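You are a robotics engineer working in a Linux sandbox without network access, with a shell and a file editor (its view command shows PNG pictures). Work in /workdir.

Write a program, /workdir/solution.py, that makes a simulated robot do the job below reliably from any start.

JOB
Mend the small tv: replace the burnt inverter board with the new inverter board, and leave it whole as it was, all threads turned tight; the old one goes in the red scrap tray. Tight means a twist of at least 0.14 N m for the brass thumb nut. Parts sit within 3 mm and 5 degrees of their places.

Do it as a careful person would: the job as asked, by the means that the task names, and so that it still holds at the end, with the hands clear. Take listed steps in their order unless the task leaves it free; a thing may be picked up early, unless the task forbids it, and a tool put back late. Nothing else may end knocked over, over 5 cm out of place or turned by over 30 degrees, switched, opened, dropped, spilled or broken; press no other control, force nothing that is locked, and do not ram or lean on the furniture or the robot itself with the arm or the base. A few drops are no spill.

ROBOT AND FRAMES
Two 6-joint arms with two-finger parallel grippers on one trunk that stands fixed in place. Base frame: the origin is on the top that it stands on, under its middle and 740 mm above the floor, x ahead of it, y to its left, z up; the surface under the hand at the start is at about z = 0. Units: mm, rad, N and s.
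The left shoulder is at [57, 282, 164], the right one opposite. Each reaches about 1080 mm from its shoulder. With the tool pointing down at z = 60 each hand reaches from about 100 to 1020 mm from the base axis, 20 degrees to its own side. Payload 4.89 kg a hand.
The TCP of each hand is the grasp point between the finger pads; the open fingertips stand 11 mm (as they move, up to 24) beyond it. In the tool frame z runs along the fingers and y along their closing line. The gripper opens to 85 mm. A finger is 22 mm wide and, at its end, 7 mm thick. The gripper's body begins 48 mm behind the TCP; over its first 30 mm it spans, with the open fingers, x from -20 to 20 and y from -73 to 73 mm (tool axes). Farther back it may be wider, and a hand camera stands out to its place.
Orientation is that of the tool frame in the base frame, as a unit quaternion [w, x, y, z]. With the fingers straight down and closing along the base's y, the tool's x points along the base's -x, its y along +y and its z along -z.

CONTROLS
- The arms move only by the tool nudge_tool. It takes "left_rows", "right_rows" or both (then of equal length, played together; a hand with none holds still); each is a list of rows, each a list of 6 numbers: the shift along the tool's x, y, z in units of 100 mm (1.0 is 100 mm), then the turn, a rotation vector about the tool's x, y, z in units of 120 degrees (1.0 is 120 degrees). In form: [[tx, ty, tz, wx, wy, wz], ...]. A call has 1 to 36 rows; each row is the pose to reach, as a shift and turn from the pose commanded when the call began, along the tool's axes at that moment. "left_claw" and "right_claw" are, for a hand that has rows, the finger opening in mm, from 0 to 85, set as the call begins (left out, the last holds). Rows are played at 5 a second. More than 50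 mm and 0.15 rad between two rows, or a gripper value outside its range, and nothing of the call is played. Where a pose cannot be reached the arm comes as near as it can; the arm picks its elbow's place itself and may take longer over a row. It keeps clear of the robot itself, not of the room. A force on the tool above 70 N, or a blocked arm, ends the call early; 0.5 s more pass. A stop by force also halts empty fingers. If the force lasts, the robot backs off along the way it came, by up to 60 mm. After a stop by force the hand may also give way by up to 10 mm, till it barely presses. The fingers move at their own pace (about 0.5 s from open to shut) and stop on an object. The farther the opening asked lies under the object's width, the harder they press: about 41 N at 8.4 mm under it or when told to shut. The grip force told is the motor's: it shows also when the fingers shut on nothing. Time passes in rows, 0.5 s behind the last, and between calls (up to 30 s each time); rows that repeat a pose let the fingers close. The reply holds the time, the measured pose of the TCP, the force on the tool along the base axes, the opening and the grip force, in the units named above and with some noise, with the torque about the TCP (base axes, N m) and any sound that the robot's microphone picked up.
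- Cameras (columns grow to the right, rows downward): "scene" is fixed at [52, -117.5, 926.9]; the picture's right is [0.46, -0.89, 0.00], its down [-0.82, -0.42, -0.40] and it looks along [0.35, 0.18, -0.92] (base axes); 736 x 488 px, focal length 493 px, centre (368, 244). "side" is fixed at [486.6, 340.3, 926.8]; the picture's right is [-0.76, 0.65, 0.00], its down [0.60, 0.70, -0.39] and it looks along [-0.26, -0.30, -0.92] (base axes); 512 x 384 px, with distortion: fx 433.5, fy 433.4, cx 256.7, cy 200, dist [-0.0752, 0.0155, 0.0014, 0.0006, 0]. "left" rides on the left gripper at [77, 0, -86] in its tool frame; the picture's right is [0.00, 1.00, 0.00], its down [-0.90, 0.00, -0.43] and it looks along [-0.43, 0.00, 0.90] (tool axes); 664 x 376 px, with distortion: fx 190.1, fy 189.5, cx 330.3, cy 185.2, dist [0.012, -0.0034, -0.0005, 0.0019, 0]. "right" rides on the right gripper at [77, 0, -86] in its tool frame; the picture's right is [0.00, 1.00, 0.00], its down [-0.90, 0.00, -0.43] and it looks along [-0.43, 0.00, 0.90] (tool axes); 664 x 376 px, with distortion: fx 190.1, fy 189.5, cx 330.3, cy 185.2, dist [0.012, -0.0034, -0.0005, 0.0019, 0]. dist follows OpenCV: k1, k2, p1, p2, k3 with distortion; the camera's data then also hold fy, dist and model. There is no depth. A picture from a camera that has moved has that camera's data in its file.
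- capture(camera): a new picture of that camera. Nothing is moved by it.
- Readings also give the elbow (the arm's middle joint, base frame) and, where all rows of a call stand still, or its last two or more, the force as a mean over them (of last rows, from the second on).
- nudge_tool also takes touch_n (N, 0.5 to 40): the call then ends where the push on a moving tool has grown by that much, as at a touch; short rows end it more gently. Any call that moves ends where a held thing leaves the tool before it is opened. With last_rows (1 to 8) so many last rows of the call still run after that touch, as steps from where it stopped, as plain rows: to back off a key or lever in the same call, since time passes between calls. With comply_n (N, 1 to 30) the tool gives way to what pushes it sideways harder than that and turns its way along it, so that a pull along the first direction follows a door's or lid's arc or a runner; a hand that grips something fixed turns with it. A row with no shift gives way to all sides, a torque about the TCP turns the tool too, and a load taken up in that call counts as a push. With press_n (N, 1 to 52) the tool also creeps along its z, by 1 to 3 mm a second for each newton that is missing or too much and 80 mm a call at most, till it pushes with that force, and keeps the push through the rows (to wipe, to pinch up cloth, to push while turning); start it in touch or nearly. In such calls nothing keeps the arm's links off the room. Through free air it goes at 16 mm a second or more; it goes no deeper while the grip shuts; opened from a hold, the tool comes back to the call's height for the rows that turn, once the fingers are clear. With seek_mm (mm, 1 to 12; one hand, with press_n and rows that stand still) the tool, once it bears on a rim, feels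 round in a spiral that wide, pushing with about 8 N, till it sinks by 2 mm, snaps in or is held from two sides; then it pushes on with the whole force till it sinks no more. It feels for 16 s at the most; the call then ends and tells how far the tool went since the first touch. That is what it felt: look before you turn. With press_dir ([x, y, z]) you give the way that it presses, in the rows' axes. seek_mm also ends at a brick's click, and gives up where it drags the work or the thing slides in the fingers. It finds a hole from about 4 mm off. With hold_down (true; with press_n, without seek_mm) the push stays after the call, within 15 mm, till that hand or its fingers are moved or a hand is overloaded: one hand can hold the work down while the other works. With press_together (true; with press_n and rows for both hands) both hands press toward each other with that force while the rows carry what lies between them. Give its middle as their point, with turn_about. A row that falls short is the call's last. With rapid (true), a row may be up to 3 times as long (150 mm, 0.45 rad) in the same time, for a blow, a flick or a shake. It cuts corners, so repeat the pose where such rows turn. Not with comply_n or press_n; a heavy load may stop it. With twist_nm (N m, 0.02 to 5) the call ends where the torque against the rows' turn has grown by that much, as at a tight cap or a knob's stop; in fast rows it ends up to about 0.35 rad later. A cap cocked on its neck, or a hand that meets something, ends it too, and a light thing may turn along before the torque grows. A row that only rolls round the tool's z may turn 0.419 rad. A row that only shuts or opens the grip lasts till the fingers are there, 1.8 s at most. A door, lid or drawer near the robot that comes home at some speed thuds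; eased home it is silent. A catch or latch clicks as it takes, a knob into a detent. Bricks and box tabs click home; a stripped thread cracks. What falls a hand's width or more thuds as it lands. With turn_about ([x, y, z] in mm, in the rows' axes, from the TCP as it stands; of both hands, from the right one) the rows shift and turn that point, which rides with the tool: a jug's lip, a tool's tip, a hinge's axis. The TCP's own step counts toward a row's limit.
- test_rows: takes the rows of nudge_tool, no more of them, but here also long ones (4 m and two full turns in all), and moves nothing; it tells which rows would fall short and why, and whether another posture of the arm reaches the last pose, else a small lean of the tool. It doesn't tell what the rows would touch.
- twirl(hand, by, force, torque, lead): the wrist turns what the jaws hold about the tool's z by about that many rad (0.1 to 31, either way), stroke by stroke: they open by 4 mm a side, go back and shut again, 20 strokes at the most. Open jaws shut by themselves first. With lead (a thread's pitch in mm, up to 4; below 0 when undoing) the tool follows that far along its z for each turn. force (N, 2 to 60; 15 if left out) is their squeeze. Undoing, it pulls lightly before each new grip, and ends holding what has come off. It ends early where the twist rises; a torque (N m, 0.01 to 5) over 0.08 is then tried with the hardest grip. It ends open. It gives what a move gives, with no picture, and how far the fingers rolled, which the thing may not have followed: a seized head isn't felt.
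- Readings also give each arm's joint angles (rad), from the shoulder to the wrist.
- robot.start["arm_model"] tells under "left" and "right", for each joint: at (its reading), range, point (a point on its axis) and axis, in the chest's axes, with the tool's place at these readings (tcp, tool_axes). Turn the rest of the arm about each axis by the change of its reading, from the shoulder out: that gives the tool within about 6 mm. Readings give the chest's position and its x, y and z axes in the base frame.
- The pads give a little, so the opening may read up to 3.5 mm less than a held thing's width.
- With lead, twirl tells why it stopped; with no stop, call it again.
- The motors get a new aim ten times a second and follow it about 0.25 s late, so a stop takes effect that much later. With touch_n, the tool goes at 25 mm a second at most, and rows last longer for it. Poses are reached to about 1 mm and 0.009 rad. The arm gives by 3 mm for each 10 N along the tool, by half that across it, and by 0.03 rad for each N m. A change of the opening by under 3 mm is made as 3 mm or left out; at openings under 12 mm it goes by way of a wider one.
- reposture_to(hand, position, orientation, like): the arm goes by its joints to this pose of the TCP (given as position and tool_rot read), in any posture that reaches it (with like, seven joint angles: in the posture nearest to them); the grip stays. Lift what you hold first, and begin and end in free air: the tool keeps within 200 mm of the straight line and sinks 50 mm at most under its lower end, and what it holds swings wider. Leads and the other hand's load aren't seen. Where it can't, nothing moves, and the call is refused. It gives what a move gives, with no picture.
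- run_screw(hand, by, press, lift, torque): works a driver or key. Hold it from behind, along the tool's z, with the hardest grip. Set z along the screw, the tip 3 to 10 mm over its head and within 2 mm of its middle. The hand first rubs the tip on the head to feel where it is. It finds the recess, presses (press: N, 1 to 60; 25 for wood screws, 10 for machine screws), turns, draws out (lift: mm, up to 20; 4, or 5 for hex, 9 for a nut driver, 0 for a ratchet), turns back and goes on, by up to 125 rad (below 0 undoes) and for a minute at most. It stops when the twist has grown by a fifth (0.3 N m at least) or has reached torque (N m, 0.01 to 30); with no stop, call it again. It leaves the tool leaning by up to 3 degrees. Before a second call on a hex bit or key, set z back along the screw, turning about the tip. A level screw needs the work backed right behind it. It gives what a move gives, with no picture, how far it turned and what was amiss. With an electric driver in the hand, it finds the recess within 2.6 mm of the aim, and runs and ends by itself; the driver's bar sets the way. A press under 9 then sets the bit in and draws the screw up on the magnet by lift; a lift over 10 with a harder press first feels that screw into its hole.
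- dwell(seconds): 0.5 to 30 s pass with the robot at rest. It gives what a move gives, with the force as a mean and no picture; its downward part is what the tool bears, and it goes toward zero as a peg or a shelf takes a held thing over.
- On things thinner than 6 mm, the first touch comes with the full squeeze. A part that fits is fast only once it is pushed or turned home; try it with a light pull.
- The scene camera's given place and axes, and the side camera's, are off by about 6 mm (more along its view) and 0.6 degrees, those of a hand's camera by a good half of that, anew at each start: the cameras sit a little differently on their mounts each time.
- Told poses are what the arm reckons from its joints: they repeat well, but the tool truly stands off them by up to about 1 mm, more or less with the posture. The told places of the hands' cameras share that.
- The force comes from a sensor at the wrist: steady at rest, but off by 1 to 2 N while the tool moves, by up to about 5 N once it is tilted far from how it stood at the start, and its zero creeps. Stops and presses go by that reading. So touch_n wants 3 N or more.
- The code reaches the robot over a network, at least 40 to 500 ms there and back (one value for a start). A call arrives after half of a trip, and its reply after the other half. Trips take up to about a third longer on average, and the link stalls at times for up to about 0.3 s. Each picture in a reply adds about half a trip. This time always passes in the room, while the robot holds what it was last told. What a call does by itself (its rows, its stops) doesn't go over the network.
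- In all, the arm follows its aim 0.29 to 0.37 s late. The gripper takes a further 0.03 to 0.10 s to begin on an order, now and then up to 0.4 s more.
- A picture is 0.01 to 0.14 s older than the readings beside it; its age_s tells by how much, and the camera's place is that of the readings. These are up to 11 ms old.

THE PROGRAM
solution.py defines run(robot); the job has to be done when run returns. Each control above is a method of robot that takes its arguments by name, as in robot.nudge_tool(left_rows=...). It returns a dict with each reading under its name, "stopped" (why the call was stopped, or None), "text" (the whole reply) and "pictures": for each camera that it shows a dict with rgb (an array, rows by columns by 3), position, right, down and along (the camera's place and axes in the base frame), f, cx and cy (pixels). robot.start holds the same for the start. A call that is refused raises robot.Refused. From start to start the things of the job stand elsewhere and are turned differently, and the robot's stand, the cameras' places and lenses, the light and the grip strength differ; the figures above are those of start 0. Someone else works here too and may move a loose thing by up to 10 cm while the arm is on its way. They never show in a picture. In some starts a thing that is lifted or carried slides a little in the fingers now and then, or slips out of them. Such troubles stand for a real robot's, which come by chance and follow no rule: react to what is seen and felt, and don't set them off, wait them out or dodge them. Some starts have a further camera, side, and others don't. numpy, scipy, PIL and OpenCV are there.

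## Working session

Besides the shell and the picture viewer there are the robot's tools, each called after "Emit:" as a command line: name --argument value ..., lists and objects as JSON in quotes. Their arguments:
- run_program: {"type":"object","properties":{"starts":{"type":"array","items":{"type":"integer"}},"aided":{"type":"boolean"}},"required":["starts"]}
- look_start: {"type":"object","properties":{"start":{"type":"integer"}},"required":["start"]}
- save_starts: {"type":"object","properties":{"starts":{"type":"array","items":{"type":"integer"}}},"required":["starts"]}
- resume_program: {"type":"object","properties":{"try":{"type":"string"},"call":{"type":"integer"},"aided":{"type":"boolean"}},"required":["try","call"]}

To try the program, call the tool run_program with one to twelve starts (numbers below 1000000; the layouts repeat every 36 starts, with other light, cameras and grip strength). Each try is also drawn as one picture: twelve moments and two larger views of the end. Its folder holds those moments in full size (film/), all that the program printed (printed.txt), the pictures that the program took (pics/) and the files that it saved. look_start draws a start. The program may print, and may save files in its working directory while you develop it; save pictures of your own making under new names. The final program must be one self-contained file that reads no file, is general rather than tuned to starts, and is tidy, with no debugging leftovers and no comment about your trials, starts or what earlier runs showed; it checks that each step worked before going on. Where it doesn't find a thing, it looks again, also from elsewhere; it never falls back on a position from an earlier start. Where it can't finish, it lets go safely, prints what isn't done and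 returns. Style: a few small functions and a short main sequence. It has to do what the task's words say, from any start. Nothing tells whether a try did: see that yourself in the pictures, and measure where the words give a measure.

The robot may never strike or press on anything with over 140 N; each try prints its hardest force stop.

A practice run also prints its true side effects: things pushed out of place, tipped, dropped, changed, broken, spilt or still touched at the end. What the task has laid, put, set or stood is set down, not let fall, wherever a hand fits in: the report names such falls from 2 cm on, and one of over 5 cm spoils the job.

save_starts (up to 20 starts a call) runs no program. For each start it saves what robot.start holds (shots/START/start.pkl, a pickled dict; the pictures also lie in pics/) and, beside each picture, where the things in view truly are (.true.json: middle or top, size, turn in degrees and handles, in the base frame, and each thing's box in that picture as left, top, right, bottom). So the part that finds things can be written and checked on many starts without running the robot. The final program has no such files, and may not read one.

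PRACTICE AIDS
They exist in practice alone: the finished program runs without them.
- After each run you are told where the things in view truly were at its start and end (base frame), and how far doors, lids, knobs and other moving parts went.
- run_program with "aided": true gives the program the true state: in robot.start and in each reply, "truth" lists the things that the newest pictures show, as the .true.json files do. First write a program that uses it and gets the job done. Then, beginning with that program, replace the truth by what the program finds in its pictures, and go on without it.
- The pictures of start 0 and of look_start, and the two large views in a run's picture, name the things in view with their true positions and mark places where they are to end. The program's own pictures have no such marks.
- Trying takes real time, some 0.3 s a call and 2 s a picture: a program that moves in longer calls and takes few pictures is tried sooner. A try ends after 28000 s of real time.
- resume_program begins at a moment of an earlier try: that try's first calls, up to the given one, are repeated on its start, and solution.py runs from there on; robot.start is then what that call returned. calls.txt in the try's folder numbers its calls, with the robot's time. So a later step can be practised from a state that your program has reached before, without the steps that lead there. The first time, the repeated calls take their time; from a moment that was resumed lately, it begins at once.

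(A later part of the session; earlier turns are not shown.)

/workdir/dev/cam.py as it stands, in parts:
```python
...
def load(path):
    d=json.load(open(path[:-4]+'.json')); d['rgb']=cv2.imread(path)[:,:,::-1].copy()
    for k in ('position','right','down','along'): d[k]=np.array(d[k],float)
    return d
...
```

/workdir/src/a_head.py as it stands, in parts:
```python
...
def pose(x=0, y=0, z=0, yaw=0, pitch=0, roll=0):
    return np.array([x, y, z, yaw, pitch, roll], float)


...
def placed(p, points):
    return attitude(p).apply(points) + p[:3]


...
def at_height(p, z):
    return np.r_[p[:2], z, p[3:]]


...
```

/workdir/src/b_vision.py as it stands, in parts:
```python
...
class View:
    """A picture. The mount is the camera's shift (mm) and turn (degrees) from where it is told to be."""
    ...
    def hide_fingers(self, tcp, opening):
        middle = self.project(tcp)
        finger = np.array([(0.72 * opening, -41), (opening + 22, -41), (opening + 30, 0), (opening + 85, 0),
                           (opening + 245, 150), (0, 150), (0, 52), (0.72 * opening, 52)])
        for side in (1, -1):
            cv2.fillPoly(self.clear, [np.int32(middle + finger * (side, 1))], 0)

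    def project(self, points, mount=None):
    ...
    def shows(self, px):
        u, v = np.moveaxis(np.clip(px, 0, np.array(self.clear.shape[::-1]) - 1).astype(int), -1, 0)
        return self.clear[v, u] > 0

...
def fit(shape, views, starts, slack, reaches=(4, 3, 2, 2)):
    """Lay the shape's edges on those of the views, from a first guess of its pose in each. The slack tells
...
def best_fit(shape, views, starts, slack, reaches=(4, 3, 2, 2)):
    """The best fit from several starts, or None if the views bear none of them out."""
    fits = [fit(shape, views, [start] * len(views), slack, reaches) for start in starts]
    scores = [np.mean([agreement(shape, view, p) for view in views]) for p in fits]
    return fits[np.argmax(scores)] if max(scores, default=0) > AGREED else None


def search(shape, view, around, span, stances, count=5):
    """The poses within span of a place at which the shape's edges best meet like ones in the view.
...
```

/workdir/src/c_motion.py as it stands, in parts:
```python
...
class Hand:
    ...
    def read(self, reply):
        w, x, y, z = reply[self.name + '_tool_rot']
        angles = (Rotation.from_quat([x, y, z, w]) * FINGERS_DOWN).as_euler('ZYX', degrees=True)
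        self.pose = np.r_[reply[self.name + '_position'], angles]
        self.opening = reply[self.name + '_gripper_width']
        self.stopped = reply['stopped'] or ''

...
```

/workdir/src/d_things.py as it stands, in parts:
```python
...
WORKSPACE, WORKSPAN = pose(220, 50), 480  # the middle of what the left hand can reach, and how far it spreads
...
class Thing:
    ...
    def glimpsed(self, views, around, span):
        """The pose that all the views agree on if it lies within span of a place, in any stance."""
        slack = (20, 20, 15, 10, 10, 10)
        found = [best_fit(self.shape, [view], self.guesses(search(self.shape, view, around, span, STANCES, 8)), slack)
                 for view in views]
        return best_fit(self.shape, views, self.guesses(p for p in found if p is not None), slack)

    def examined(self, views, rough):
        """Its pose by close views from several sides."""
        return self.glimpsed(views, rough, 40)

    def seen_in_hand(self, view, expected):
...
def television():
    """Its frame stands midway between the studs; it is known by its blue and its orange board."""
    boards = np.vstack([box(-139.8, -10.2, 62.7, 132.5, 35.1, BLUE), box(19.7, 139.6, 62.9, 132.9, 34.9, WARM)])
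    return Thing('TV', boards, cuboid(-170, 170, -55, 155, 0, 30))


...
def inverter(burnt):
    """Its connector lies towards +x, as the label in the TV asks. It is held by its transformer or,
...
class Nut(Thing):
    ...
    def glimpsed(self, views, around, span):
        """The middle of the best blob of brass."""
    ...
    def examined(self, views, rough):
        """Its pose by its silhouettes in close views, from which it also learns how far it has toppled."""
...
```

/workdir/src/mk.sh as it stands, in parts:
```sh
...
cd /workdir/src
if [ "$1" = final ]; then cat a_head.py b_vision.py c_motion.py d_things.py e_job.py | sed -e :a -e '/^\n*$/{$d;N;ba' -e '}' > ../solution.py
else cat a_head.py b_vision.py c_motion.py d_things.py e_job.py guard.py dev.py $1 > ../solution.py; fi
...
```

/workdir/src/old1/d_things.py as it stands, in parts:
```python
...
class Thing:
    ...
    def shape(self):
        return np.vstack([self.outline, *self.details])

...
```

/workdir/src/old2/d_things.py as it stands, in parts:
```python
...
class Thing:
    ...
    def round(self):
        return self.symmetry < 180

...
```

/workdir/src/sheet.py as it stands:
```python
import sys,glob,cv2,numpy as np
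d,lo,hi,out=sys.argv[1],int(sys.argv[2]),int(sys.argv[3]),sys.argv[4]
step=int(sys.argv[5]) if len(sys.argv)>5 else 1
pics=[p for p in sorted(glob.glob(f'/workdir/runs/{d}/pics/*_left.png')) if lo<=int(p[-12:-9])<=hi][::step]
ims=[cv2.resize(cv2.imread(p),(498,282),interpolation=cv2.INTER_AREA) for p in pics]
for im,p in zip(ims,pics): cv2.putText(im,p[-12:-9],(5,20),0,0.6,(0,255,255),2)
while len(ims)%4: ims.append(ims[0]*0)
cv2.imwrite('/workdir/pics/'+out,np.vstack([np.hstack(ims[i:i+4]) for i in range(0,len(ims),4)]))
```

Emit:
run_program --starts '[315,319,324,325,326,327,328,329,330,331,332,333]'

```text
start 315: the program ran to its end; ended at 1181 s after 275 calls; force stops 0; side effects: none; picture: runs/046_start315/film.png
truly, at the start (base frame, mm): small television middle [291.0, -170.0, 32.0], turned -60.0 degrees; new inverter board middle [235.0, 118.0, 7.0], turned 156.0 degrees; insulating frame middle [248.0, -195.0, 46.0], turned -60.0 degrees; steel cover middle [248.0, -195.0, 59.0], turned -60.0 degrees; brass thumb nut middle [222.0, -150.0, 61.0], turned -60.0 degrees; brass thumb nut middle [274.0, -240.0, 61.0], turned -60.0 degrees; burnt inverter board middle [248.0, -195.0, 44.0], turned -60.0 degrees; red scrap tray top [290.0, 354.0, 4.0], turned -116.0 degrees; leaflet middle [611.0, -74.0, 133.0], turned -93.0 degrees
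truly, at the end (base frame, mm): small television middle [289.0, -169.0, 32.0], turned -60.0 degrees; new inverter board middle [246.0, -194.0, 44.0], turned -60.0 degrees; insulating frame middle [245.0, -194.0, 46.0], turned -60.0 degrees; steel cover middle [246.0, -193.0, 59.0], turned -60.0 degrees; brass thumb nut middle [220.0, -148.0, 61.0], turned -97.0 degrees; brass thumb nut middle [271.0, -239.0, 61.0], turned -102.0 degrees; burnt inverter board middle [311.0, 345.0, 11.0], turned 64.0 degrees; red scrap tray top [290.0, 354.0, 4.0], turned -116.0 degrees; leaflet middle [611.0, -74.0, 133.0], turned -93.0 degrees
The TV is mended.

start 319: the program ran to its end; ended at 1197 s after 249 calls; force stops 0; side effects: none; picture: runs/046_start319/film.png
truly, at the start (base frame, mm): small television middle [283.0, -132.0, 32.0], turned -63.0 degrees; new inverter board middle [123.0, 149.0, 7.0], turned 78.0 degrees; insulating frame middle [238.0, -155.0, 46.0], turned -63.0 degrees; steel cover middle [238.0, -155.0, 59.0], turned -63.0 degrees; brass thumb nut middle [214.0, -109.0, 61.0], turned -63.0 degrees; brass thumb nut middle [262.0, -201.0, 61.0], turned -63.0 degrees; burnt inverter board middle [238.0, -155.0, 44.0], turned -63.0 degrees; red scrap tray top [386.0, 226.0, 4.0], turned -83.0 degrees; leaflet middle [599.0, -56.0, 133.0], turned -83.0 degrees; red scrap tray middle [386.0, 226.0, 13.0], turned -83.0 degrees
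truly, at the end (base frame, mm): small television middle [281.0, -131.0, 32.0], turned -63.0 degrees; new inverter board middle [236.0, -155.0, 44.0], turned -63.0 degrees; insulating frame middle [236.0, -154.0, 46.0], turned -63.0 degrees; steel cover middle [236.0, -154.0, 59.0], turned -63.0 degrees; brass thumb nut middle [212.0, -107.0, 61.0], turned -99.0 degrees; brass thumb nut middle [259.0, -200.0, 61.0], turned -104.0 degrees; burnt inverter board middle [386.0, 226.0, 11.0], turned 96.0 degrees; red scrap tray top [386.0, 226.0, 4.0], turned -83.0 degrees; leaflet middle [599.0, -56.0, 133.0], turned -83.0 degrees
The TV is mended.

start 324: the program ran to its end; ended at 1178 s after 248 calls; force stops 0; side effects: none; picture: runs/046_start324/film.png
truly, at the start (base frame, mm): small television middle [320.0, -55.0, 32.0], turned -98.0 degrees; new inverter board middle [108.0, 137.0, 7.0], turned 31.0 degrees; insulating frame middle [270.0, -47.0, 46.0], turned -98.0 degrees; steel cover middle [270.0, -47.0, 59.0], turned -98.0 degrees; brass thumb nut middle [278.0, 4.0, 61.0], turned -98.0 degrees; brass thumb nut middle [263.0, -99.0, 61.0], turned -98.0 degrees; burnt inverter board middle [270.0, -47.0, 44.0], turned -98.0 degrees; red scrap tray top [386.0, 283.0, 4.0], turned 88.0 degrees; leaflet middle [608.0, 73.0, 133.0], turned -97.0 degrees; red scrap tray middle [386.0, 283.0, 13.0], turned 88.0 degrees
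truly, at the end (base frame, mm): small television middle [317.0, -53.0, 32.0], turned -99.0 degrees; new inverter board middle [268.0, -47.0, 44.0], turned -99.0 degrees; insulating frame middle [268.0, -47.0, 46.0], turned -99.0 degrees; steel cover middle [268.0, -46.0, 59.0], turned -98.0 degrees; brass thumb nut middle [275.0, 5.0, 61.0], turned -137.0 degrees; brass thumb nut middle [260.0, -97.0, 61.0], turned -138.0 degrees; burnt inverter board middle [387.0, 283.0, 11.0], turned 88.0 degrees; red scrap tray top [386.0, 283.0, 4.0], turned 88.0 degrees; leaflet middle [608.0, 73.0, 133.0], turned -97.0 degrees
The TV is mended.

start 325: the program ran to its end; ended at 1214 s after 272 calls; force stops 0; side effects: none; picture: runs/046_start325/film.png
truly, at the start (base frame, mm): small television middle [250.0, -216.0, 32.0], turned -87.0 degrees; new inverter board middle [225.0, 151.0, 7.0], turned 98.0 degrees; insulating frame middle [201.0, -219.0, 46.0], turned -87.0 degrees; steel cover middle [201.0, -219.0, 59.0], turned -87.0 degrees; brass thumb nut middle [197.0, -167.0, 61.0], turned -87.0 degrees; brass thumb nut middle [204.0, -271.0, 61.0], turned -87.0 degrees; burnt inverter board middle [201.0, -219.0, 44.0], turned -87.0 degrees; red scrap tray top [400.0, 263.0, 4.0], turned -80.0 degrees; leaflet middle [576.0, -150.0, 133.0], turned -76.0 degrees; red scrap tray middle [400.0, 263.0, 13.0], turned -80.0 degrees
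truly, at the end (base frame, mm): small television middle [249.0, -215.0, 32.0], turned -87.0 degrees; new inverter board middle [198.0, -218.0, 44.0], turned -87.0 degrees; insulating frame middle [199.0, -218.0, 46.0], turned -87.0 degrees; steel cover middle [199.0, -217.0, 59.0], turned -87.0 degrees; brass thumb nut middle [196.0, -165.0, 61.0], turned 54.0 degrees; brass thumb nut middle [201.0, -269.0, 61.0], turned -129.0 degrees; burnt inverter board middle [401.0, 263.0, 11.0], turned -80.0 degrees; red scrap tray top [400.0, 263.0, 4.0], turned -80.0 degrees; leaflet middle [576.0, -150.0, 133.0], turned -76.0 degrees
The TV is mended.

start 326: the program ran to its end; ended at 1194 s after 273 calls; force stops 0; side effects: none; picture: runs/046_start326/film.png
truly, at the start (base frame, mm): small television middle [277.0, -138.0, 32.0], turned -34.0 degrees; new inverter board middle [139.0, 198.0, 7.0], turned 117.0 degrees; insulating frame middle [250.0, -179.0, 46.0], turned -34.0 degrees; steel cover middle [250.0, -179.0, 59.0], turned -34.0 degrees; brass thumb nut middle [206.0, -151.0, 61.0], turned -34.0 degrees; brass thumb nut middle [293.0, -208.0, 61.0], turned -34.0 degrees; burnt inverter board middle [250.0, -179.0, 44.0], turned -34.0 degrees; red scrap tray top [402.0, 168.0, 4.0], turned -88.0 degrees; leaflet middle [624.0, -6.0, 133.0], turned -90.0 degrees; red scrap tray middle [402.0, 168.0, 13.0], turned -88.0 degrees
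truly, at the end (base frame, mm): small television middle [276.0, -136.0, 32.0], turned -34.0 degrees; new inverter board middle [248.0, -178.0, 44.0], turned -34.0 degrees; insulating frame middle [248.0, -178.0, 46.0], turned -34.0 degrees; steel cover middle [247.0, -178.0, 59.0], turned -34.0 degrees; brass thumb nut middle [205.0, -149.0, 61.0], turned -74.0 degrees; brass thumb nut middle [291.0, -207.0, 61.0], turned -75.0 degrees; burnt inverter board middle [402.0, 168.0, 11.0], turned 92.0 degrees; red scrap tray top [402.0, 168.0, 4.0], turned -88.0 degrees; leaflet middle [624.0, -6.0, 133.0], turned -90.0 degrees
The TV is mended.

start 327: the program ran to its end; ended at 1627 s after 424 calls; force stops 0; side effects: none; picture: runs/046_start327/film.png
truly, at the start (base frame, mm): small television middle [240.0, -138.0, 32.0], turned -90.0 degrees; new inverter board middle [323.0, 280.0, 7.0], turned 158.0 degrees; insulating frame middle [190.0, -138.0, 46.0], turned -90.0 degrees; steel cover middle [190.0, -138.0, 59.0], turned -90.0 degrees; brass thumb nut middle [190.0, -86.0, 61.0], turned -90.0 degrees; brass thumb nut middle [191.0, -190.0, 61.0], turned -90.0 degrees; burnt inverter board middle [190.0, -138.0, 44.0], turned -90.0 degrees; red scrap tray top [497.0, 232.0, 4.0], turned -98.0 degrees; leaflet middle [557.0, -106.0, 133.0], turned -94.0 degrees; red scrap tray middle [497.0, 232.0, 13.0], turned -98.0 degrees
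truly, at the end (base frame, mm): small television middle [239.0, -136.0, 32.0], turned -90.0 degrees; new inverter board middle [189.0, -137.0, 44.0], turned -90.0 degrees; insulating frame middle [189.0, -137.0, 46.0], turned -90.0 degrees; steel cover middle [189.0, -136.0, 59.0], turned -90.0 degrees; brass thumb nut middle [189.0, -84.0, 61.0], turned 51.0 degrees; brass thumb nut middle [189.0, -188.0, 61.0], turned 47.0 degrees; burnt inverter board middle [498.0, 231.0, 11.0], turned -99.0 degrees; red scrap tray top [497.0, 232.0, 4.0], turned -98.0 degrees; leaflet middle [557.0, -106.0, 133.0], turned -94.0 degrees
The TV is mended.

start 328: the program ran to its end; ended at 1165 s after 259 calls; force stops 0; side effects: none; picture: runs/046_start328/film.png
truly, at the start (base frame, mm): small television middle [192.0, -2.0, 32.0], turned -95.0 degrees; new inverter board middle [-46.0, 159.0, 7.0], turned 73.0 degrees; insulating frame middle [142.0, 3.0, 46.0], turned -95.0 degrees; steel cover middle [142.0, 3.0, 59.0], turned -95.0 degrees; brass thumb nut middle [147.0, 55.0, 61.0], turned -95.0 degrees; brass thumb nut middle [138.0, -49.0, 61.0], turned -95.0 degrees; burnt inverter board middle [142.0, 3.0, 44.0], turned -95.0 degrees; red scrap tray top [276.0, 361.0, 4.0], turned -98.0 degrees; leaflet middle [469.0, 131.0, 133.0], turned -88.0 degrees
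truly, at the end (base frame, mm): small television middle [191.0, 0.0, 32.0], turned -96.0 degrees; new inverter board middle [141.0, 5.0, 44.0], turned -96.0 degrees; insulating frame middle [141.0, 5.0, 46.0], turned -96.0 degrees; steel cover middle [140.0, 6.0, 59.0], turned -96.0 degrees; brass thumb nut middle [146.0, 57.0, 61.0], turned -132.0 degrees; brass thumb nut middle [136.0, -46.0, 61.0], turned 43.0 degrees; burnt inverter board middle [298.0, 357.0, 11.0], turned -98.0 degrees; red scrap tray top [276.0, 361.0, 4.0], turned -98.0 degrees; leaflet middle [469.0, 131.0, 133.0], turned -88.0 degrees
The TV is mended.

start 329: the program ran to its end; ended at 1156 s after 272 calls; force stops 0; side effects: none; picture: runs/046_start329/film.png
truly, at the start (base frame, mm): small television middle [200.0, -96.0, 32.0], turned -80.0 degrees; new inverter board middle [-83.0, 266.0, 7.0], turned -21.0 degrees; insulating frame middle [150.0, -105.0, 46.0], turned -80.0 degrees; steel cover middle [150.0, -105.0, 59.0], turned -80.0 degrees; brass thumb nut middle [141.0, -54.0, 61.0], turned -80.0 degrees; brass thumb nut middle [160.0, -156.0, 61.0], turned -80.0 degrees; red scrap tray top [227.0, 224.0, 4.0], turned -66.0 degrees; leaflet middle [468.0, 65.0, 133.0], turned -90.0 degrees; red scrap tray middle [227.0, 224.0, 13.0], turned -66.0 degrees
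truly, at the end (base frame, mm): small television middle [198.0, -95.0, 32.0], turned -80.0 degrees; new inverter board middle [-38.0, 342.0, 7.0], turned 1.0 degrees; insulating frame middle [349.0, 279.0, 8.0], turned 87.0 degrees; steel cover middle [-18.0, 139.0, 6.0], turned 11.0 degrees; brass thumb nut middle [143.0, -14.0, 37.0], turned -80.0 degrees; brass thumb nut middle [174.0, -191.0, 37.0], turned -80.0 degrees; burnt inverter board middle [227.0, 224.0, 11.0], turned 114.0 degrees; red scrap tray top [227.0, 224.0, 4.0], turned -66.0 degrees; leaflet middle [486.0, 59.0, 133.0], turned -95.0 degrees; red scrap tray middle [227.0, 224.0, 13.0], turned -66.0 degrees
Stopped: the new board cannot be found the right way up. Not done: mounting the new board; mounting the insulating frame; mounting the steel cover; fastening a thumb nut; fastening a thumb nut.

start 330: the program ran to its end; ended at 1250 s after 279 calls; force stops 0; side effects: none; picture: runs/046_start330/film.png
truly, at the start (base frame, mm): small television middle [245.0, -158.0, 32.0], turned -66.0 degrees; new inverter board middle [154.0, 212.0, 7.0], turned -43.0 degrees; insulating frame middle [199.0, -178.0, 46.0], turned -66.0 degrees; steel cover middle [199.0, -178.0, 59.0], turned -66.0 degrees; brass thumb nut middle [178.0, -131.0, 61.0], turned -66.0 degrees; brass thumb nut middle [221.0, -226.0, 61.0], turned -66.0 degrees; red scrap tray top [384.0, 269.0, 4.0], turned -90.0 degrees; leaflet middle [589.0, -81.0, 133.0], turned -101.0 degrees; red scrap tray middle [384.0, 269.0, 13.0], turned -90.0 degrees
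truly, at the end (base frame, mm): small television middle [243.0, -157.0, 32.0], turned -66.0 degrees; new inverter board middle [198.0, -177.0, 44.0], turned -66.0 degrees; insulating frame middle [198.0, -177.0, 46.0], turned -66.0 degrees; steel cover middle [197.0, -177.0, 59.0], turned -66.0 degrees; brass thumb nut middle [177.0, -129.0, 61.0], turned -103.0 degrees; brass thumb nut middle [218.0, -224.0, 61.0], turned -107.0 degrees; burnt inverter board middle [384.0, 269.0, 11.0], turned 91.0 degrees; red scrap tray top [384.0, 269.0, 4.0], turned -90.0 degrees; leaflet middle [589.0, -81.0, 133.0], turned -101.0 degrees
The TV is mended.

start 331: the program ran to its end; ended at 1163 s after 276 calls; force stops 0; side effects: none; picture: runs/046_start331/film.png
truly, at the start (base frame, mm): small television middle [286.0, -107.0, 32.0], turned -124.0 degrees; new inverter board middle [192.0, 216.0, 7.0], turned 96.0 degrees; insulating frame middle [245.0, -79.0, 46.0], turned -124.0 degrees; steel cover middle [245.0, -79.0, 59.0], turned -124.0 degrees; brass thumb nut middle [275.0, -36.0, 61.0], turned -124.0 degrees; brass thumb nut middle [216.0, -122.0, 61.0], turned -124.0 degrees; red scrap tray top [355.0, 274.0, 4.0], turned 120.0 degrees; leaflet middle [588.0, -27.0, 133.0], turned -90.0 degrees; red scrap tray middle [355.0, 274.0, 13.0], turned 120.0 degrees
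truly, at the end (base frame, mm): small television middle [285.0, -105.0, 32.0], turned -124.0 degrees; new inverter board middle [243.0, -77.0, 44.0], turned -125.0 degrees; insulating frame middle [245.0, -77.0, 46.0], turned -125.0 degrees; steel cover middle [244.0, -77.0, 59.0], turned -125.0 degrees; brass thumb nut middle [273.0, -34.0, 61.0], turned -161.0 degrees; brass thumb nut middle [214.0, -120.0, 61.0], turned -166.0 degrees; burnt inverter board middle [356.0, 275.0, 11.0], turned 120.0 degrees; red scrap tray top [355.0, 274.0, 4.0], turned 120.0 degrees; leaflet middle [588.0, -27.0, 133.0], turned -90.0 degrees
The TV is mended.

start 332: the program ran to its end; ended at 1228 s after 249 calls; force stops 0; side effects: none; picture: runs/046_start332/film.png
truly, at the start (base frame, mm): small television middle [206.0, -142.0, 32.0], turned -95.0 degrees; new inverter board middle [110.0, 88.0, 7.0], turned 0.0 degrees; insulating frame middle [156.0, -137.0, 46.0], turned -95.0 degrees; steel cover middle [156.0, -137.0, 59.0], turned -95.0 degrees; brass thumb nut middle [161.0, -85.0, 61.0], turned -95.0 degrees; brass thumb nut middle [152.0, -189.0, 61.0], turned -95.0 degrees; red scrap tray top [350.0, 248.0, 4.0], turned -115.0 degrees; leaflet middle [522.0, -119.0, 133.0], turned -104.0 degrees; red scrap tray middle [350.0, 248.0, 13.0], turned -115.0 degrees
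truly, at the end (base frame, mm): small television middle [205.0, -139.0, 32.0], turned -96.0 degrees; new inverter board middle [154.0, -135.0, 44.0], turned -96.0 degrees; insulating frame middle [155.0, -134.0, 46.0], turned -96.0 degrees; steel cover middle [156.0, -134.0, 59.0], turned -96.0 degrees; brass thumb nut middle [160.0, -82.0, 61.0], turned -8.0 degrees; brass thumb nut middle [150.0, -186.0, 61.0], turned -15.0 degrees; burnt inverter board middle [349.0, 248.0, 11.0], turned -115.0 degrees; red scrap tray top [350.0, 248.0, 4.0], turned -115.0 degrees; leaflet middle [522.0, -119.0, 133.0], turned -104.0 degrees
The TV is mended.

start 333: the program ran to its end; ended at 1228 s after 279 calls; force stops 0; side effects: none; picture: runs/046_start333/film.png
truly, at the start (base frame, mm): small television middle [214.0, -123.0, 32.0], turned -76.0 degrees; new inverter board middle [44.0, 247.0, 7.0], turned -112.0 degrees; insulating frame middle [165.0, -135.0, 46.0], turned -76.0 degrees; steel cover middle [165.0, -135.0, 59.0], turned -76.0 degrees; brass thumb nut middle [153.0, -85.0, 61.0], turned -76.0 degrees; brass thumb nut middle [177.0, -186.0, 61.0], turned -76.0 degrees; burnt inverter board middle [165.0, -135.0, 44.0], turned -76.0 degrees; red scrap tray top [280.0, 243.0, 4.0], turned -90.0 degrees; leaflet middle [478.0, -14.0, 133.0], turned -93.0 degrees; red scrap tray middle [280.0, 243.0, 13.0], turned -90.0 degrees
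truly, at the end (base frame, mm): small television middle [212.0, -121.0, 32.0], turned -77.0 degrees; new inverter board middle [165.0, -133.0, 44.0], turned -77.0 degrees; insulating frame middle [165.0, -133.0, 46.0], turned -77.0 degrees; steel cover middle [165.0, -133.0, 59.0], turned -77.0 degrees; brass thumb nut middle [152.0, -82.0, 61.0], turned -115.0 degrees; brass thumb nut middle [176.0, -183.0, 61.0], turned -117.0 degrees; burnt inverter board middle [280.0, 243.0, 11.0], turned 90.0 degrees; red scrap tray top [280.0, 243.0, 4.0], turned -90.0 degrees; leaflet middle [478.0, -14.0, 133.0], turned -93.0 degrees
The TV is mended.
```

```bash
cd /workdir/runs; for d in 046_start3*; do echo -n "$d caps=$(grep -c capture $d/calls.txt) twirl=$(grep -c twirl $d/calls.txt) test=$(grep -c test_rows $d/calls.txt) : "; awk '{printf "%s", substr($4,1,2)=="tw"?"W":substr($4,1,1)}' $d/calls.txt | sed 's/t//g' | cut -c27-; done | grep .; grep -v test_rows 046_start329/calls.txt | awk '$1>120{printf "%s:%s:%s ", $1,$2,substr($4,1,1)}'; echo; ls 046_start329/pics/*.png | xargs -n1 basename | tr '\n' ' '; python3 /workdir/src/sheet.py 046_start329 150 400 za.png
```

```text
046_start315 caps=46 twirl=12 test=63 : cnnnWnWnWnnncnnnncncncnnnWnWnWnnncnnnncncnnnnncnnnncncnnnnncnnnncncnnnnnncnnnncncnnnnncnnnncncnnnnncnnnncncnnnnncnnnncncnnnnncnnnncncnnnnncnnnncncnnnWnWnWnnnnncnnnnncnnnncncnnnWnWnWnnnnn
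046_start319 caps=42 twirl=12 test=50 : cnnnWnWnWnnncnnnncncnnnWnWnWnnncnnnncncnnnnncnnnncncnnnnnncnnnncncnnnnnncnnnncncnnnnncnnnncncnnnnnncnnnncncnnnnncnnnncncnnnnncnnnncncnnnWnWnWnnnnncnnnnncnnnncncnnnWnWnWnnnnn
046_start324 caps=43 twirl=12 test=50 : cnnnWnWnWnnncnnnncncnnnWnWnWnnncnnnncncnnnnncnnnncncnnnnncnncnncncnnnnnncnnnncncnnnnncnnnncncnnnnncnnnncncnnnnncnnnncncnnnnncnnnncncnnnWnWnWnnnnncnnnnncnnnncncnnnWnWnWnnnnn
046_start325 caps=49 twirl=12 test=56 : cnnnWnWnWnnncnnnncncnnnWnWnWnnncnnnncncnnnnncnnnncncnnnnncnnnncncnnnnnncnnnncncnnnnncnnnncncnnnnncnnnncncnnnnncncncncncncnnnnncnnnncncnnnnncnnnncncnnnWnWnWnnnnncnnnnncnncnnnncncnnnWnWnWnnnnn
046_start326 caps=46 twirl=12 test=61 : cnnnWnWnWnnncnnnncncncnnnWnWnWnnncnnnncncnnnnncnnnncncnnnnncnnnncncnnnnnncnnnncncnnnnncnnnncncnnnnncnnnncncnnnnncnnnncncnnnnncnnnncncnnnnncnnnncncnnnWnWnWnnnnncnnnnncnnnncncnnnWnWnWnnnnn
046_start327 caps=82 twirl=12 test=113 : cnnnWnWnWnnncnnnncncnnnWnWnWnnncnnnncncnnnnnnncncncncncncnnnncncncncncncnnnncncncncncncnnnnnncncncncncncnnnncncncncncncnnnnncnnnncncnnnnncnnnncncnnnnnncnnnncncnnnnnncncncncncncnnnnncnnnncncnnnnnncnnnncncnnnnncnnnncncnnnnncnnnncncnnnnncnncnnnncncnnnWnWnWnnnnncnnnnncnnnncncnnnWnWnWnnnnn
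046_start328 caps=44 twirl=12 test=56 : cnnnWnWnWnnncnnnncncnnnWnWnWnnncnnnncncnnnnncnnnncncnnnnncnnnncncnnnnnncnnnncncnnnnncnnnncncnnnnncnnnncncnnnnncnnnncncnnnnncnncnnnncncnnnWnWnWnnnnncnnnnncnncnnnncncnnnWnWnWnnnnn
046_start329 caps=65 twirl=6 test=75 : cnnnWnWnWnnncnnnncncncnnnWnWnWnnncnnnncncnnnnncnnnncncnnnnnncnncncncnnnncncnnnnncnnnncncnnnnnncnnnncnncnnnnncncncncncncncncncncncncncncncncncncncncncncncncncncncnccncncncn
046_start330 caps=50 twirl=12 test=61 : cnnnWnWnWnnncnnnncncncnnnWnWnWnnncnnnncncnnnnncnnnncncnnnnncnnnncncnnnnnncnnnncncnnnnncncncncncncnnnnncnnnncncnnnnncnnnncncnnnnncnnnncncnnnnncnncnnnncncnnnWnWnWnnnnncnnnnncnnnncncnnnWnWnWnnnnn
046_start331 caps=47 twirl=12 test=60 : cnnnWnWnWnnncnnnncncnnnWnWnWnnncnnnncncnnnnncnnnncncnnnnncnnnncncnnnnnncnnnncncnnnnncnnnncncnnnnncnnnncncnnnnncnnnncncnnnnncnnnncncnnnnncnncnnnncncnnnWnWnWnnnnncnnnnncnncnnnncncnnnWnWnWnnnnn
046_start332 caps=42 twirl=12 test=50 : cnnnWnWnWnnncnnnncncnnnWnWnWnnncnnnncncnnnnncnnnncncnnnnnncnnnncncnnnnnncnnnncncnnnnncnnnncncnnnnnncnnnncncnnnnncnnnncncnnnnncnnnncncnnnWnWnWnnnnncnnnnncnnnncncnnnWnWnWnnnnn
046_start333 caps=47 twirl=12 test=62 : cnnnWnWnWnnncnnnncncncnnnWnWnWnnncnnnncncnnnnncnnnncncnnnnnncnnnncncnnnnnncnnnncncnnnnncnnnncncnnnnncnnnncncnnnnnncnncnnnncncnnnnncnnnncncnnnnncnnnncncnnnWnWnWnnnnncnnnnncnnnncncnnnWnWnWnnnnn
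122:603.9:n 123:604.0:c 124:605.2:n 125:610.7:n 126:611.9:n 127:613.9:n 128:614.0:c 131:615.7:n 132:615.8:c 133:617.3:n 134:622.5:n 135:623.7:n 136:628.8:n 139:631.0:n 140:631.1:c 141:632.4:n 142:637.8:n 143:639.2:n 144:641.2:n 145:641.3:c 148:665.4:n 149:665.5:c 150:667.1:n 151:670.3:n 152:671.5:n 153:674.7:n 156:682.9:n 157:685.2:n 158:685.3:c 159:687.1:n 160:692.2:n 161:693.4:n 162:695.4:n 163:695.5:c 171:711.1:n 172:718.6:n 173:718.7:c 174:720.2:n 175:725.0:n 176:726.2:n 177:727.4:n 178:729.4:n 179:729.5:c 181:739.6:n 182:739.7:c 184:749.2:n 185:749.3:c 187:758.1:n 188:758.3:c 190:762.4:n 191:762.5:c 193:769.6:n 194:769.7:c 196:781.0:n 197:781.1:c 199:790.3:n 200:790.4:c 202:794.5:n 203:794.6:c 205:801.8:n 206:801.9:c 208:815.4:n 209:815.5:c 211:829.6:n 212:829.7:c 214:833.9:n 215:834.0:c 217:841.1:n 218:841.2:c 220:855.5:n 221:855.8:c 223:870.0:n 224:870.1:c 226:874.0:n 227:874.1:c 229:881.3:n 230:881.4:c 232:896.5:n 233:896.6:c 235:911.1:n 236:911.2:c 238:915.4:n 239:915.5:c 241:922.6:n 242:922.7:c 244:953.5:n 245:953.6:c 247:986.9:n 248:987.0:c 250:1020.7:n 251:1020.8:c 253:1065.6:n 254:1065.7:c 256:1069.9:n 257:1070.0:c 259:1077.1:n 260:1077.2:c 262:1085.2:c 264:1135.1:n 265:1135.2:c 267:1139.4:n 268:1139.5:c 270:1146.6:n 271:1146.7:c 272:1156.0:n 
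000_left.png 000_right.png 000_scene.png 000_side.png 008_left.png 012_left.png 015_left.png 020_left.png 025_left.png 028_left.png 032_left.png 035_left.png 039_left.png 042_left.png 047_left.png 065_left.png 071_left.png 074_left.png 078_left.png 096_left.png 101_left.png 105_left.png 114_left.png 119_left.png 124_left.png 133_left.png 136_left.png 138_left.png 143_left.png 148_left.png 152_left.png 160_left.png 166_left.png 170_left.png 180_left.png 185_left.png 196_left.png 202_left.png 205_left.png 209_left.png 212_left.png 215_left.png 218_left.png 221_left.png 225_left.png 228_left.png 231_left.png 234_left.png 237_left.png 241_left.png 244_left.png 247_left.png 250_left.png 253_left.png 257_left.png 260_left.png 263_left.png 266_left.png 269_left.png 273_left.png 277_left.png 280_left.png 284_left.png 287_left.png 290_left.png 292_scene.png 295_left.png 298_left.png 302_left.png 
```

View /workdir/pics/za.png

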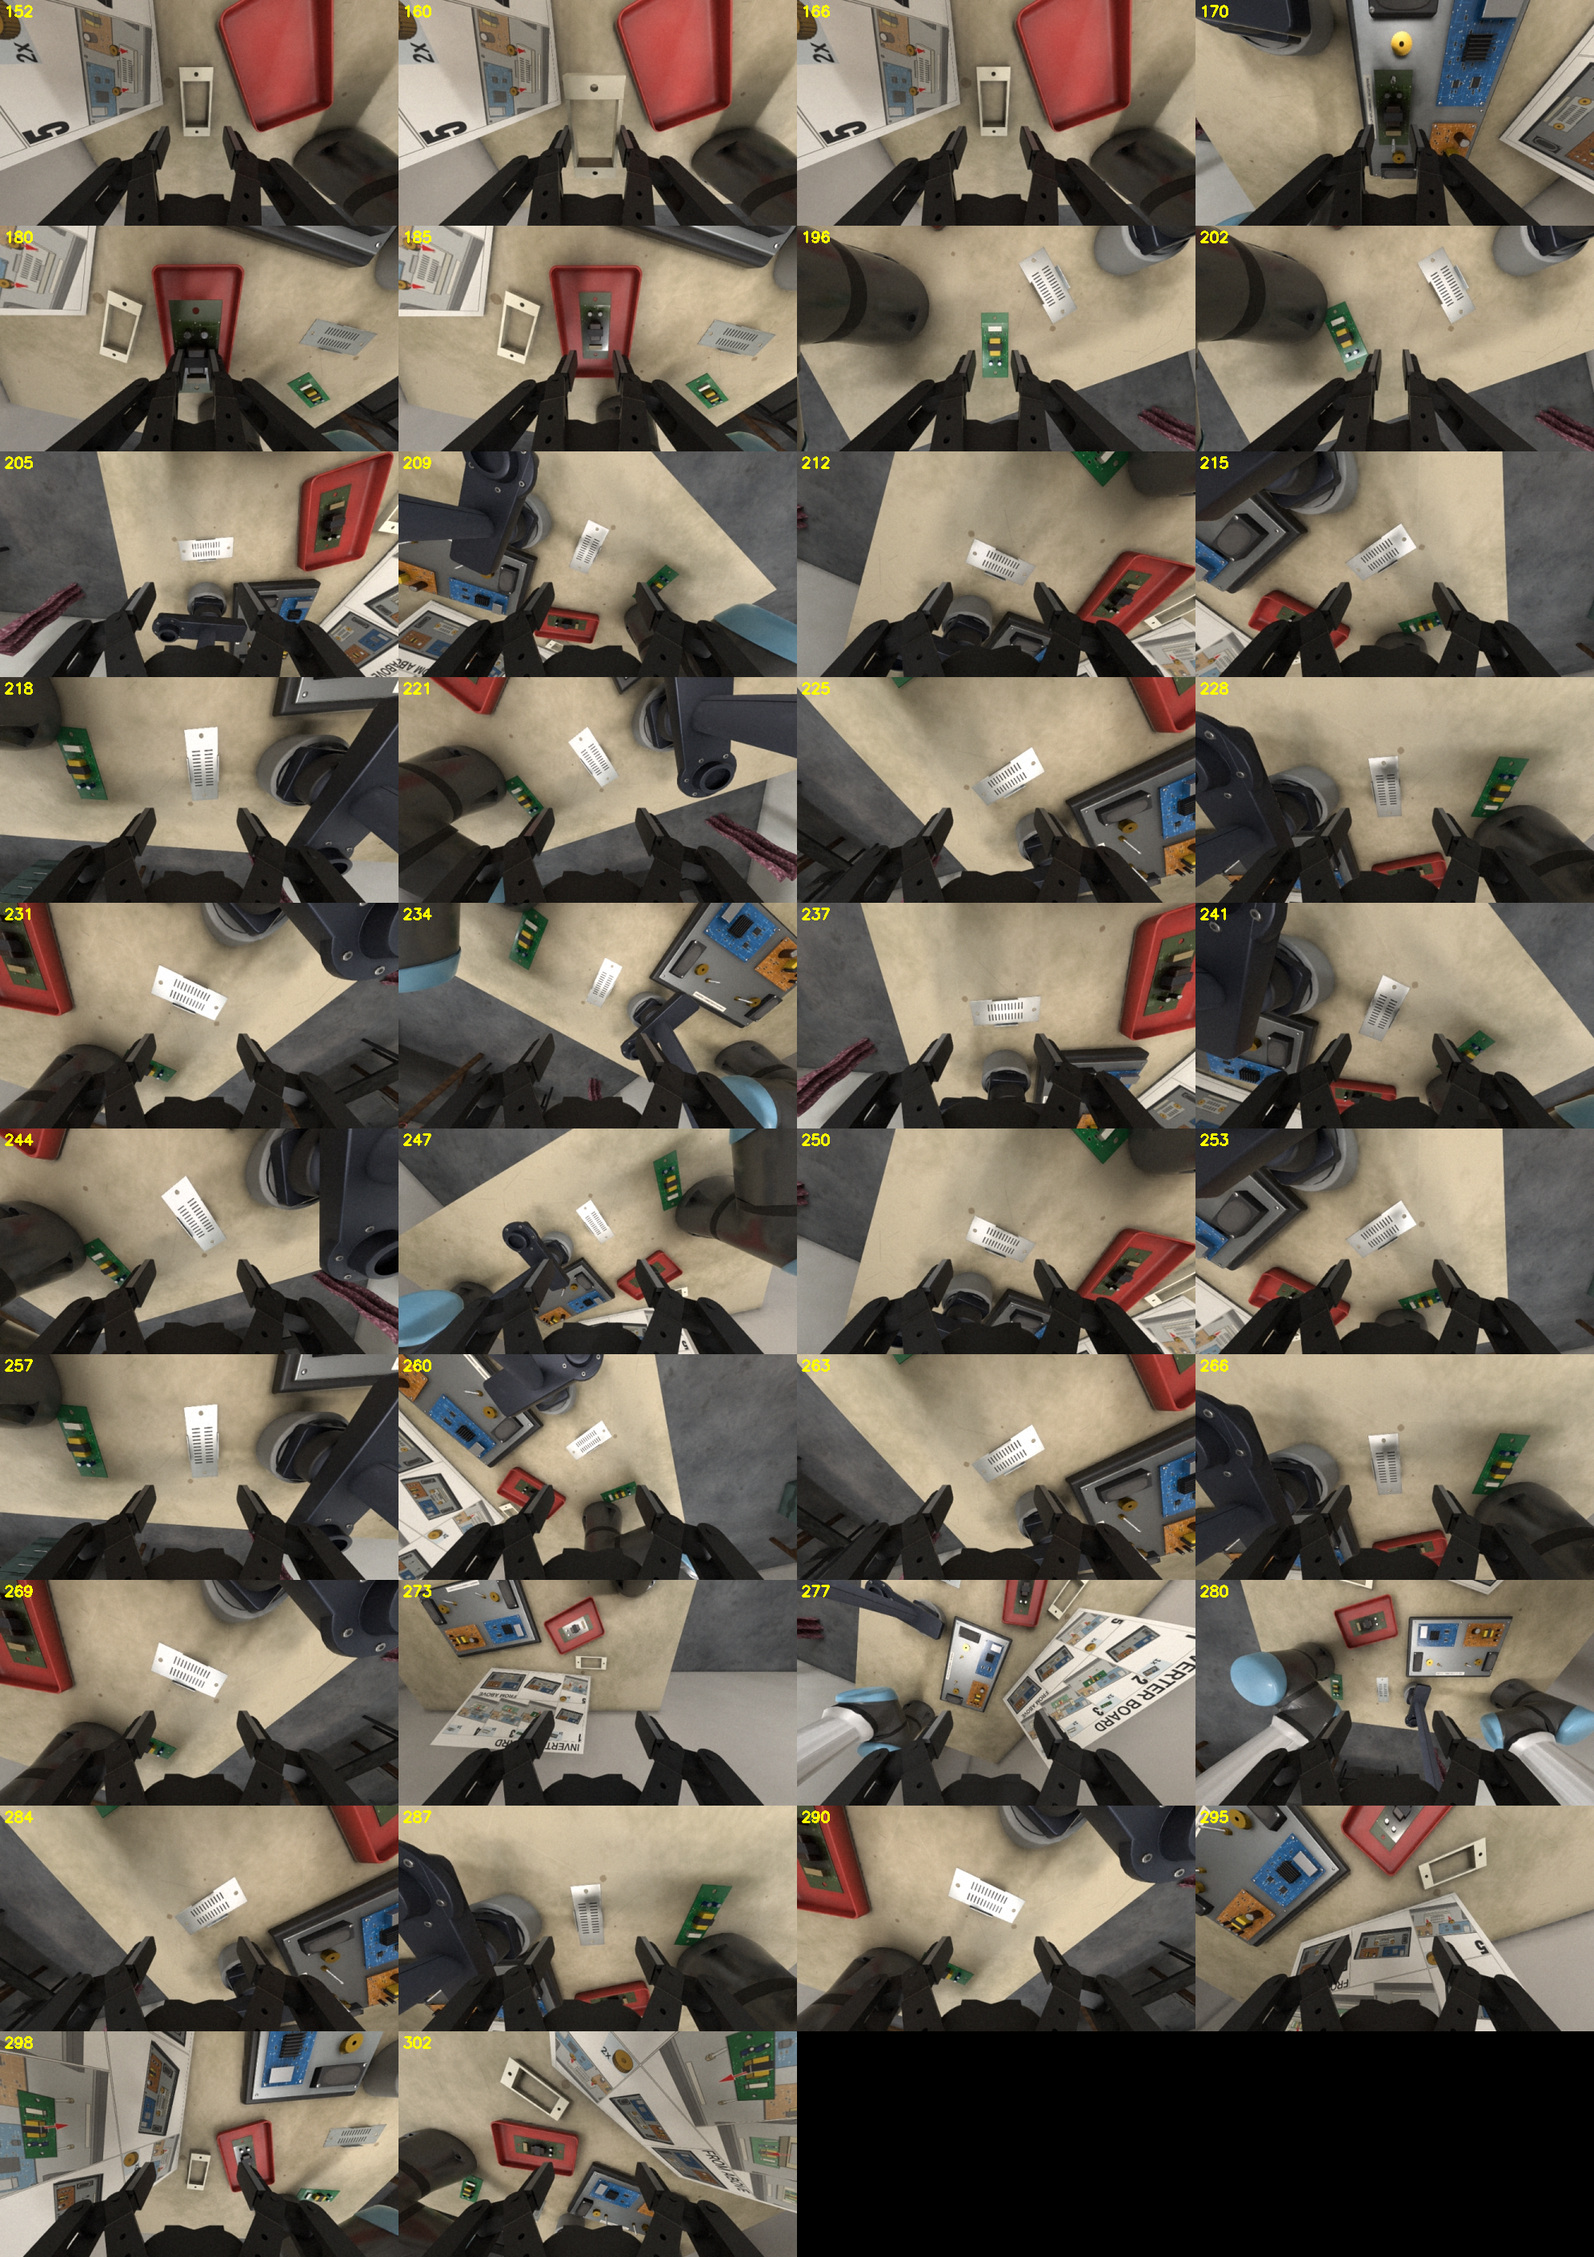

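View /workdir/runs/046_start329/film.png

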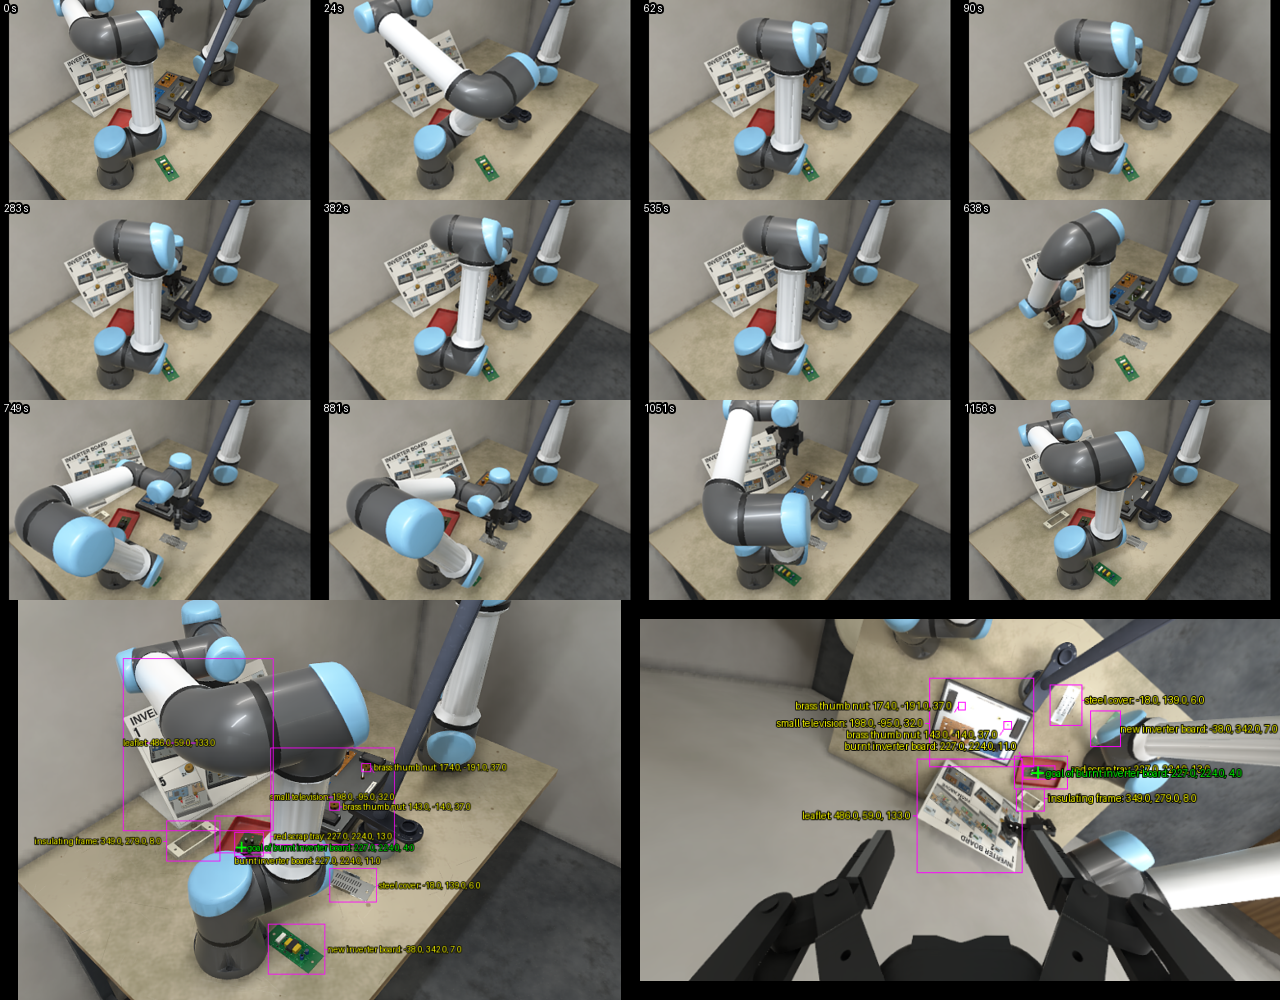

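```bash
cd /workdir/src; python3 - <<'E'
def sub(f,a,b):
    s=open(f).read(); assert s.count(a)==1,(f,a,s.count(a)); open(f,'w').write(s.replace(a,b))
sub('d_things.py','''        """Its pose by close views from several sides."""
        return self.glimpsed(views, rough, 40)
''','''        """Its pose by those of some close views from several sides that have it in sight."""
        views = [view for view in views if view.shows(view.project(placed(rough, self.shape[:, :3]))).mean() > 0.75]
        return self.glimpsed(views, rough, 40)
''')
E
cat > t38.py <<'E'
exec(open('/workdir/src/lab.py').read())
def tcp(p):
    R=np.array([p['right'],p['down'],p['along']])
    y=R[0]; z=-0.43*R[1]+0.90*R[2]; x=np.cross(y,z)
    return np.array(p['position'])-77*x+86*z
D='/workdir/runs/046_start329/pics/'
mount=np.zeros(6)
def V(n,o=85):
    p=load(D+f'{n:03d}_left.png'); v=View(p,mount); v.hide_fingers(tcp(p),o); return v
tv=television(); tv.pose=pose(150,-105,0,-80)
views=[V(n) for n in (25,28,32,35,39,42)]
starts=[best_fit(tv.shape,[v],search(tv.shape,v,tv.pose,40,[pose()]),(20,20,15,8)) for v in views]
starts[0]=at_height(starts[0],0)
print(fit(tv.shape,views,starts,(30,30,0,10,0,0,5,5,8,.5,.5,.5),(4,4,3,2,2)),mount)
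b=inverter(False)
for g,ns in ((209,(212,215,218)),(221,(225,228,231)),(234,(237,241,244)),(247,(250,253,257)),(260,(263,266,269))):
    r=b.glimpsed([V(g)],pose(-83,266),170); vs=[V(n) for n in ns]
    print(g,r,[round(v.shows(v.project(placed(r,b.shape[:,:3]))).mean(),2) for v in vs],b.examined(vs,r))
sc=View(load(D+'292_scene.png'),np.zeros(6)); r=b.glimpsed([sc],WORKSPACE,WORKSPAN); vs=[V(n) for n in (295,298,302)]
print('scene',r,None if r is None else b.examined(vs,r),[tcp(v.picture) for v in vs], b.examined([],pose()))
f=sorted(glob.glob('/workdir/runs/046_start329/film/*')); print([x.split('/')[-1] for x in f])
a,c=cv2.imread(D+'000_scene.png'),cv2.imread(D+'292_scene.png')
cv2.imwrite('/workdir/pics/z.png',np.hstack([a,c]))
E
python3 t38.py
```

```text
[ 150.17 -104.37    0.    -79.87    0.      0.  ] [ 2.64  0.79  2.85  0.07 -0.04 -0.03]
209 [-38.33 347.78  -5.68   2.25   0.15   2.05] [np.float64(0.23), np.float64(0.21), np.float64(1.0)] [-39.13 343.38  -1.59   2.09   0.61   0.96]
221 [-38.64 347.45  -5.38   3.8    2.82   2.5 ] [np.float64(0.03), np.float64(1.0), np.float64(0.22)] [-38.83 342.68  -0.18   1.47   0.05   0.44]
234 [-38.47 343.57  -1.63   1.5    0.17   0.93] [np.float64(0.0), np.float64(0.25), np.float64(0.55)] None
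247 [-38.43 342.84  -0.65   1.69   0.42   0.16] [np.float64(0.25), np.float64(0.21), np.float64(1.0)] [-39.03 343.55  -1.45   1.93   0.49   0.85]
260 [-37.57 344.55  -2.85   0.25  -1.1    1.03] [np.float64(0.02), np.float64(1.0), np.float64(0.23)] [-38.64 342.38  -0.19   1.57   0.11   0.24]
scene [564.86  48.34  93.25 -36.23  25.29  -1.39] None [array([362.02, 143.59, 178.32]), array([362.23, 143.58, 177.85]), array([361.95, 143.64, 177.87])] None
['00_0s.png', '01_24s.png', '02_62s.png', '03_90s.png', '04_283s.png', '05_382s.png', '06_535s.png', '07_638s.png', '08_749s.png', '09_881s.png', '10_1051s.png', '11_1156s.png']
```

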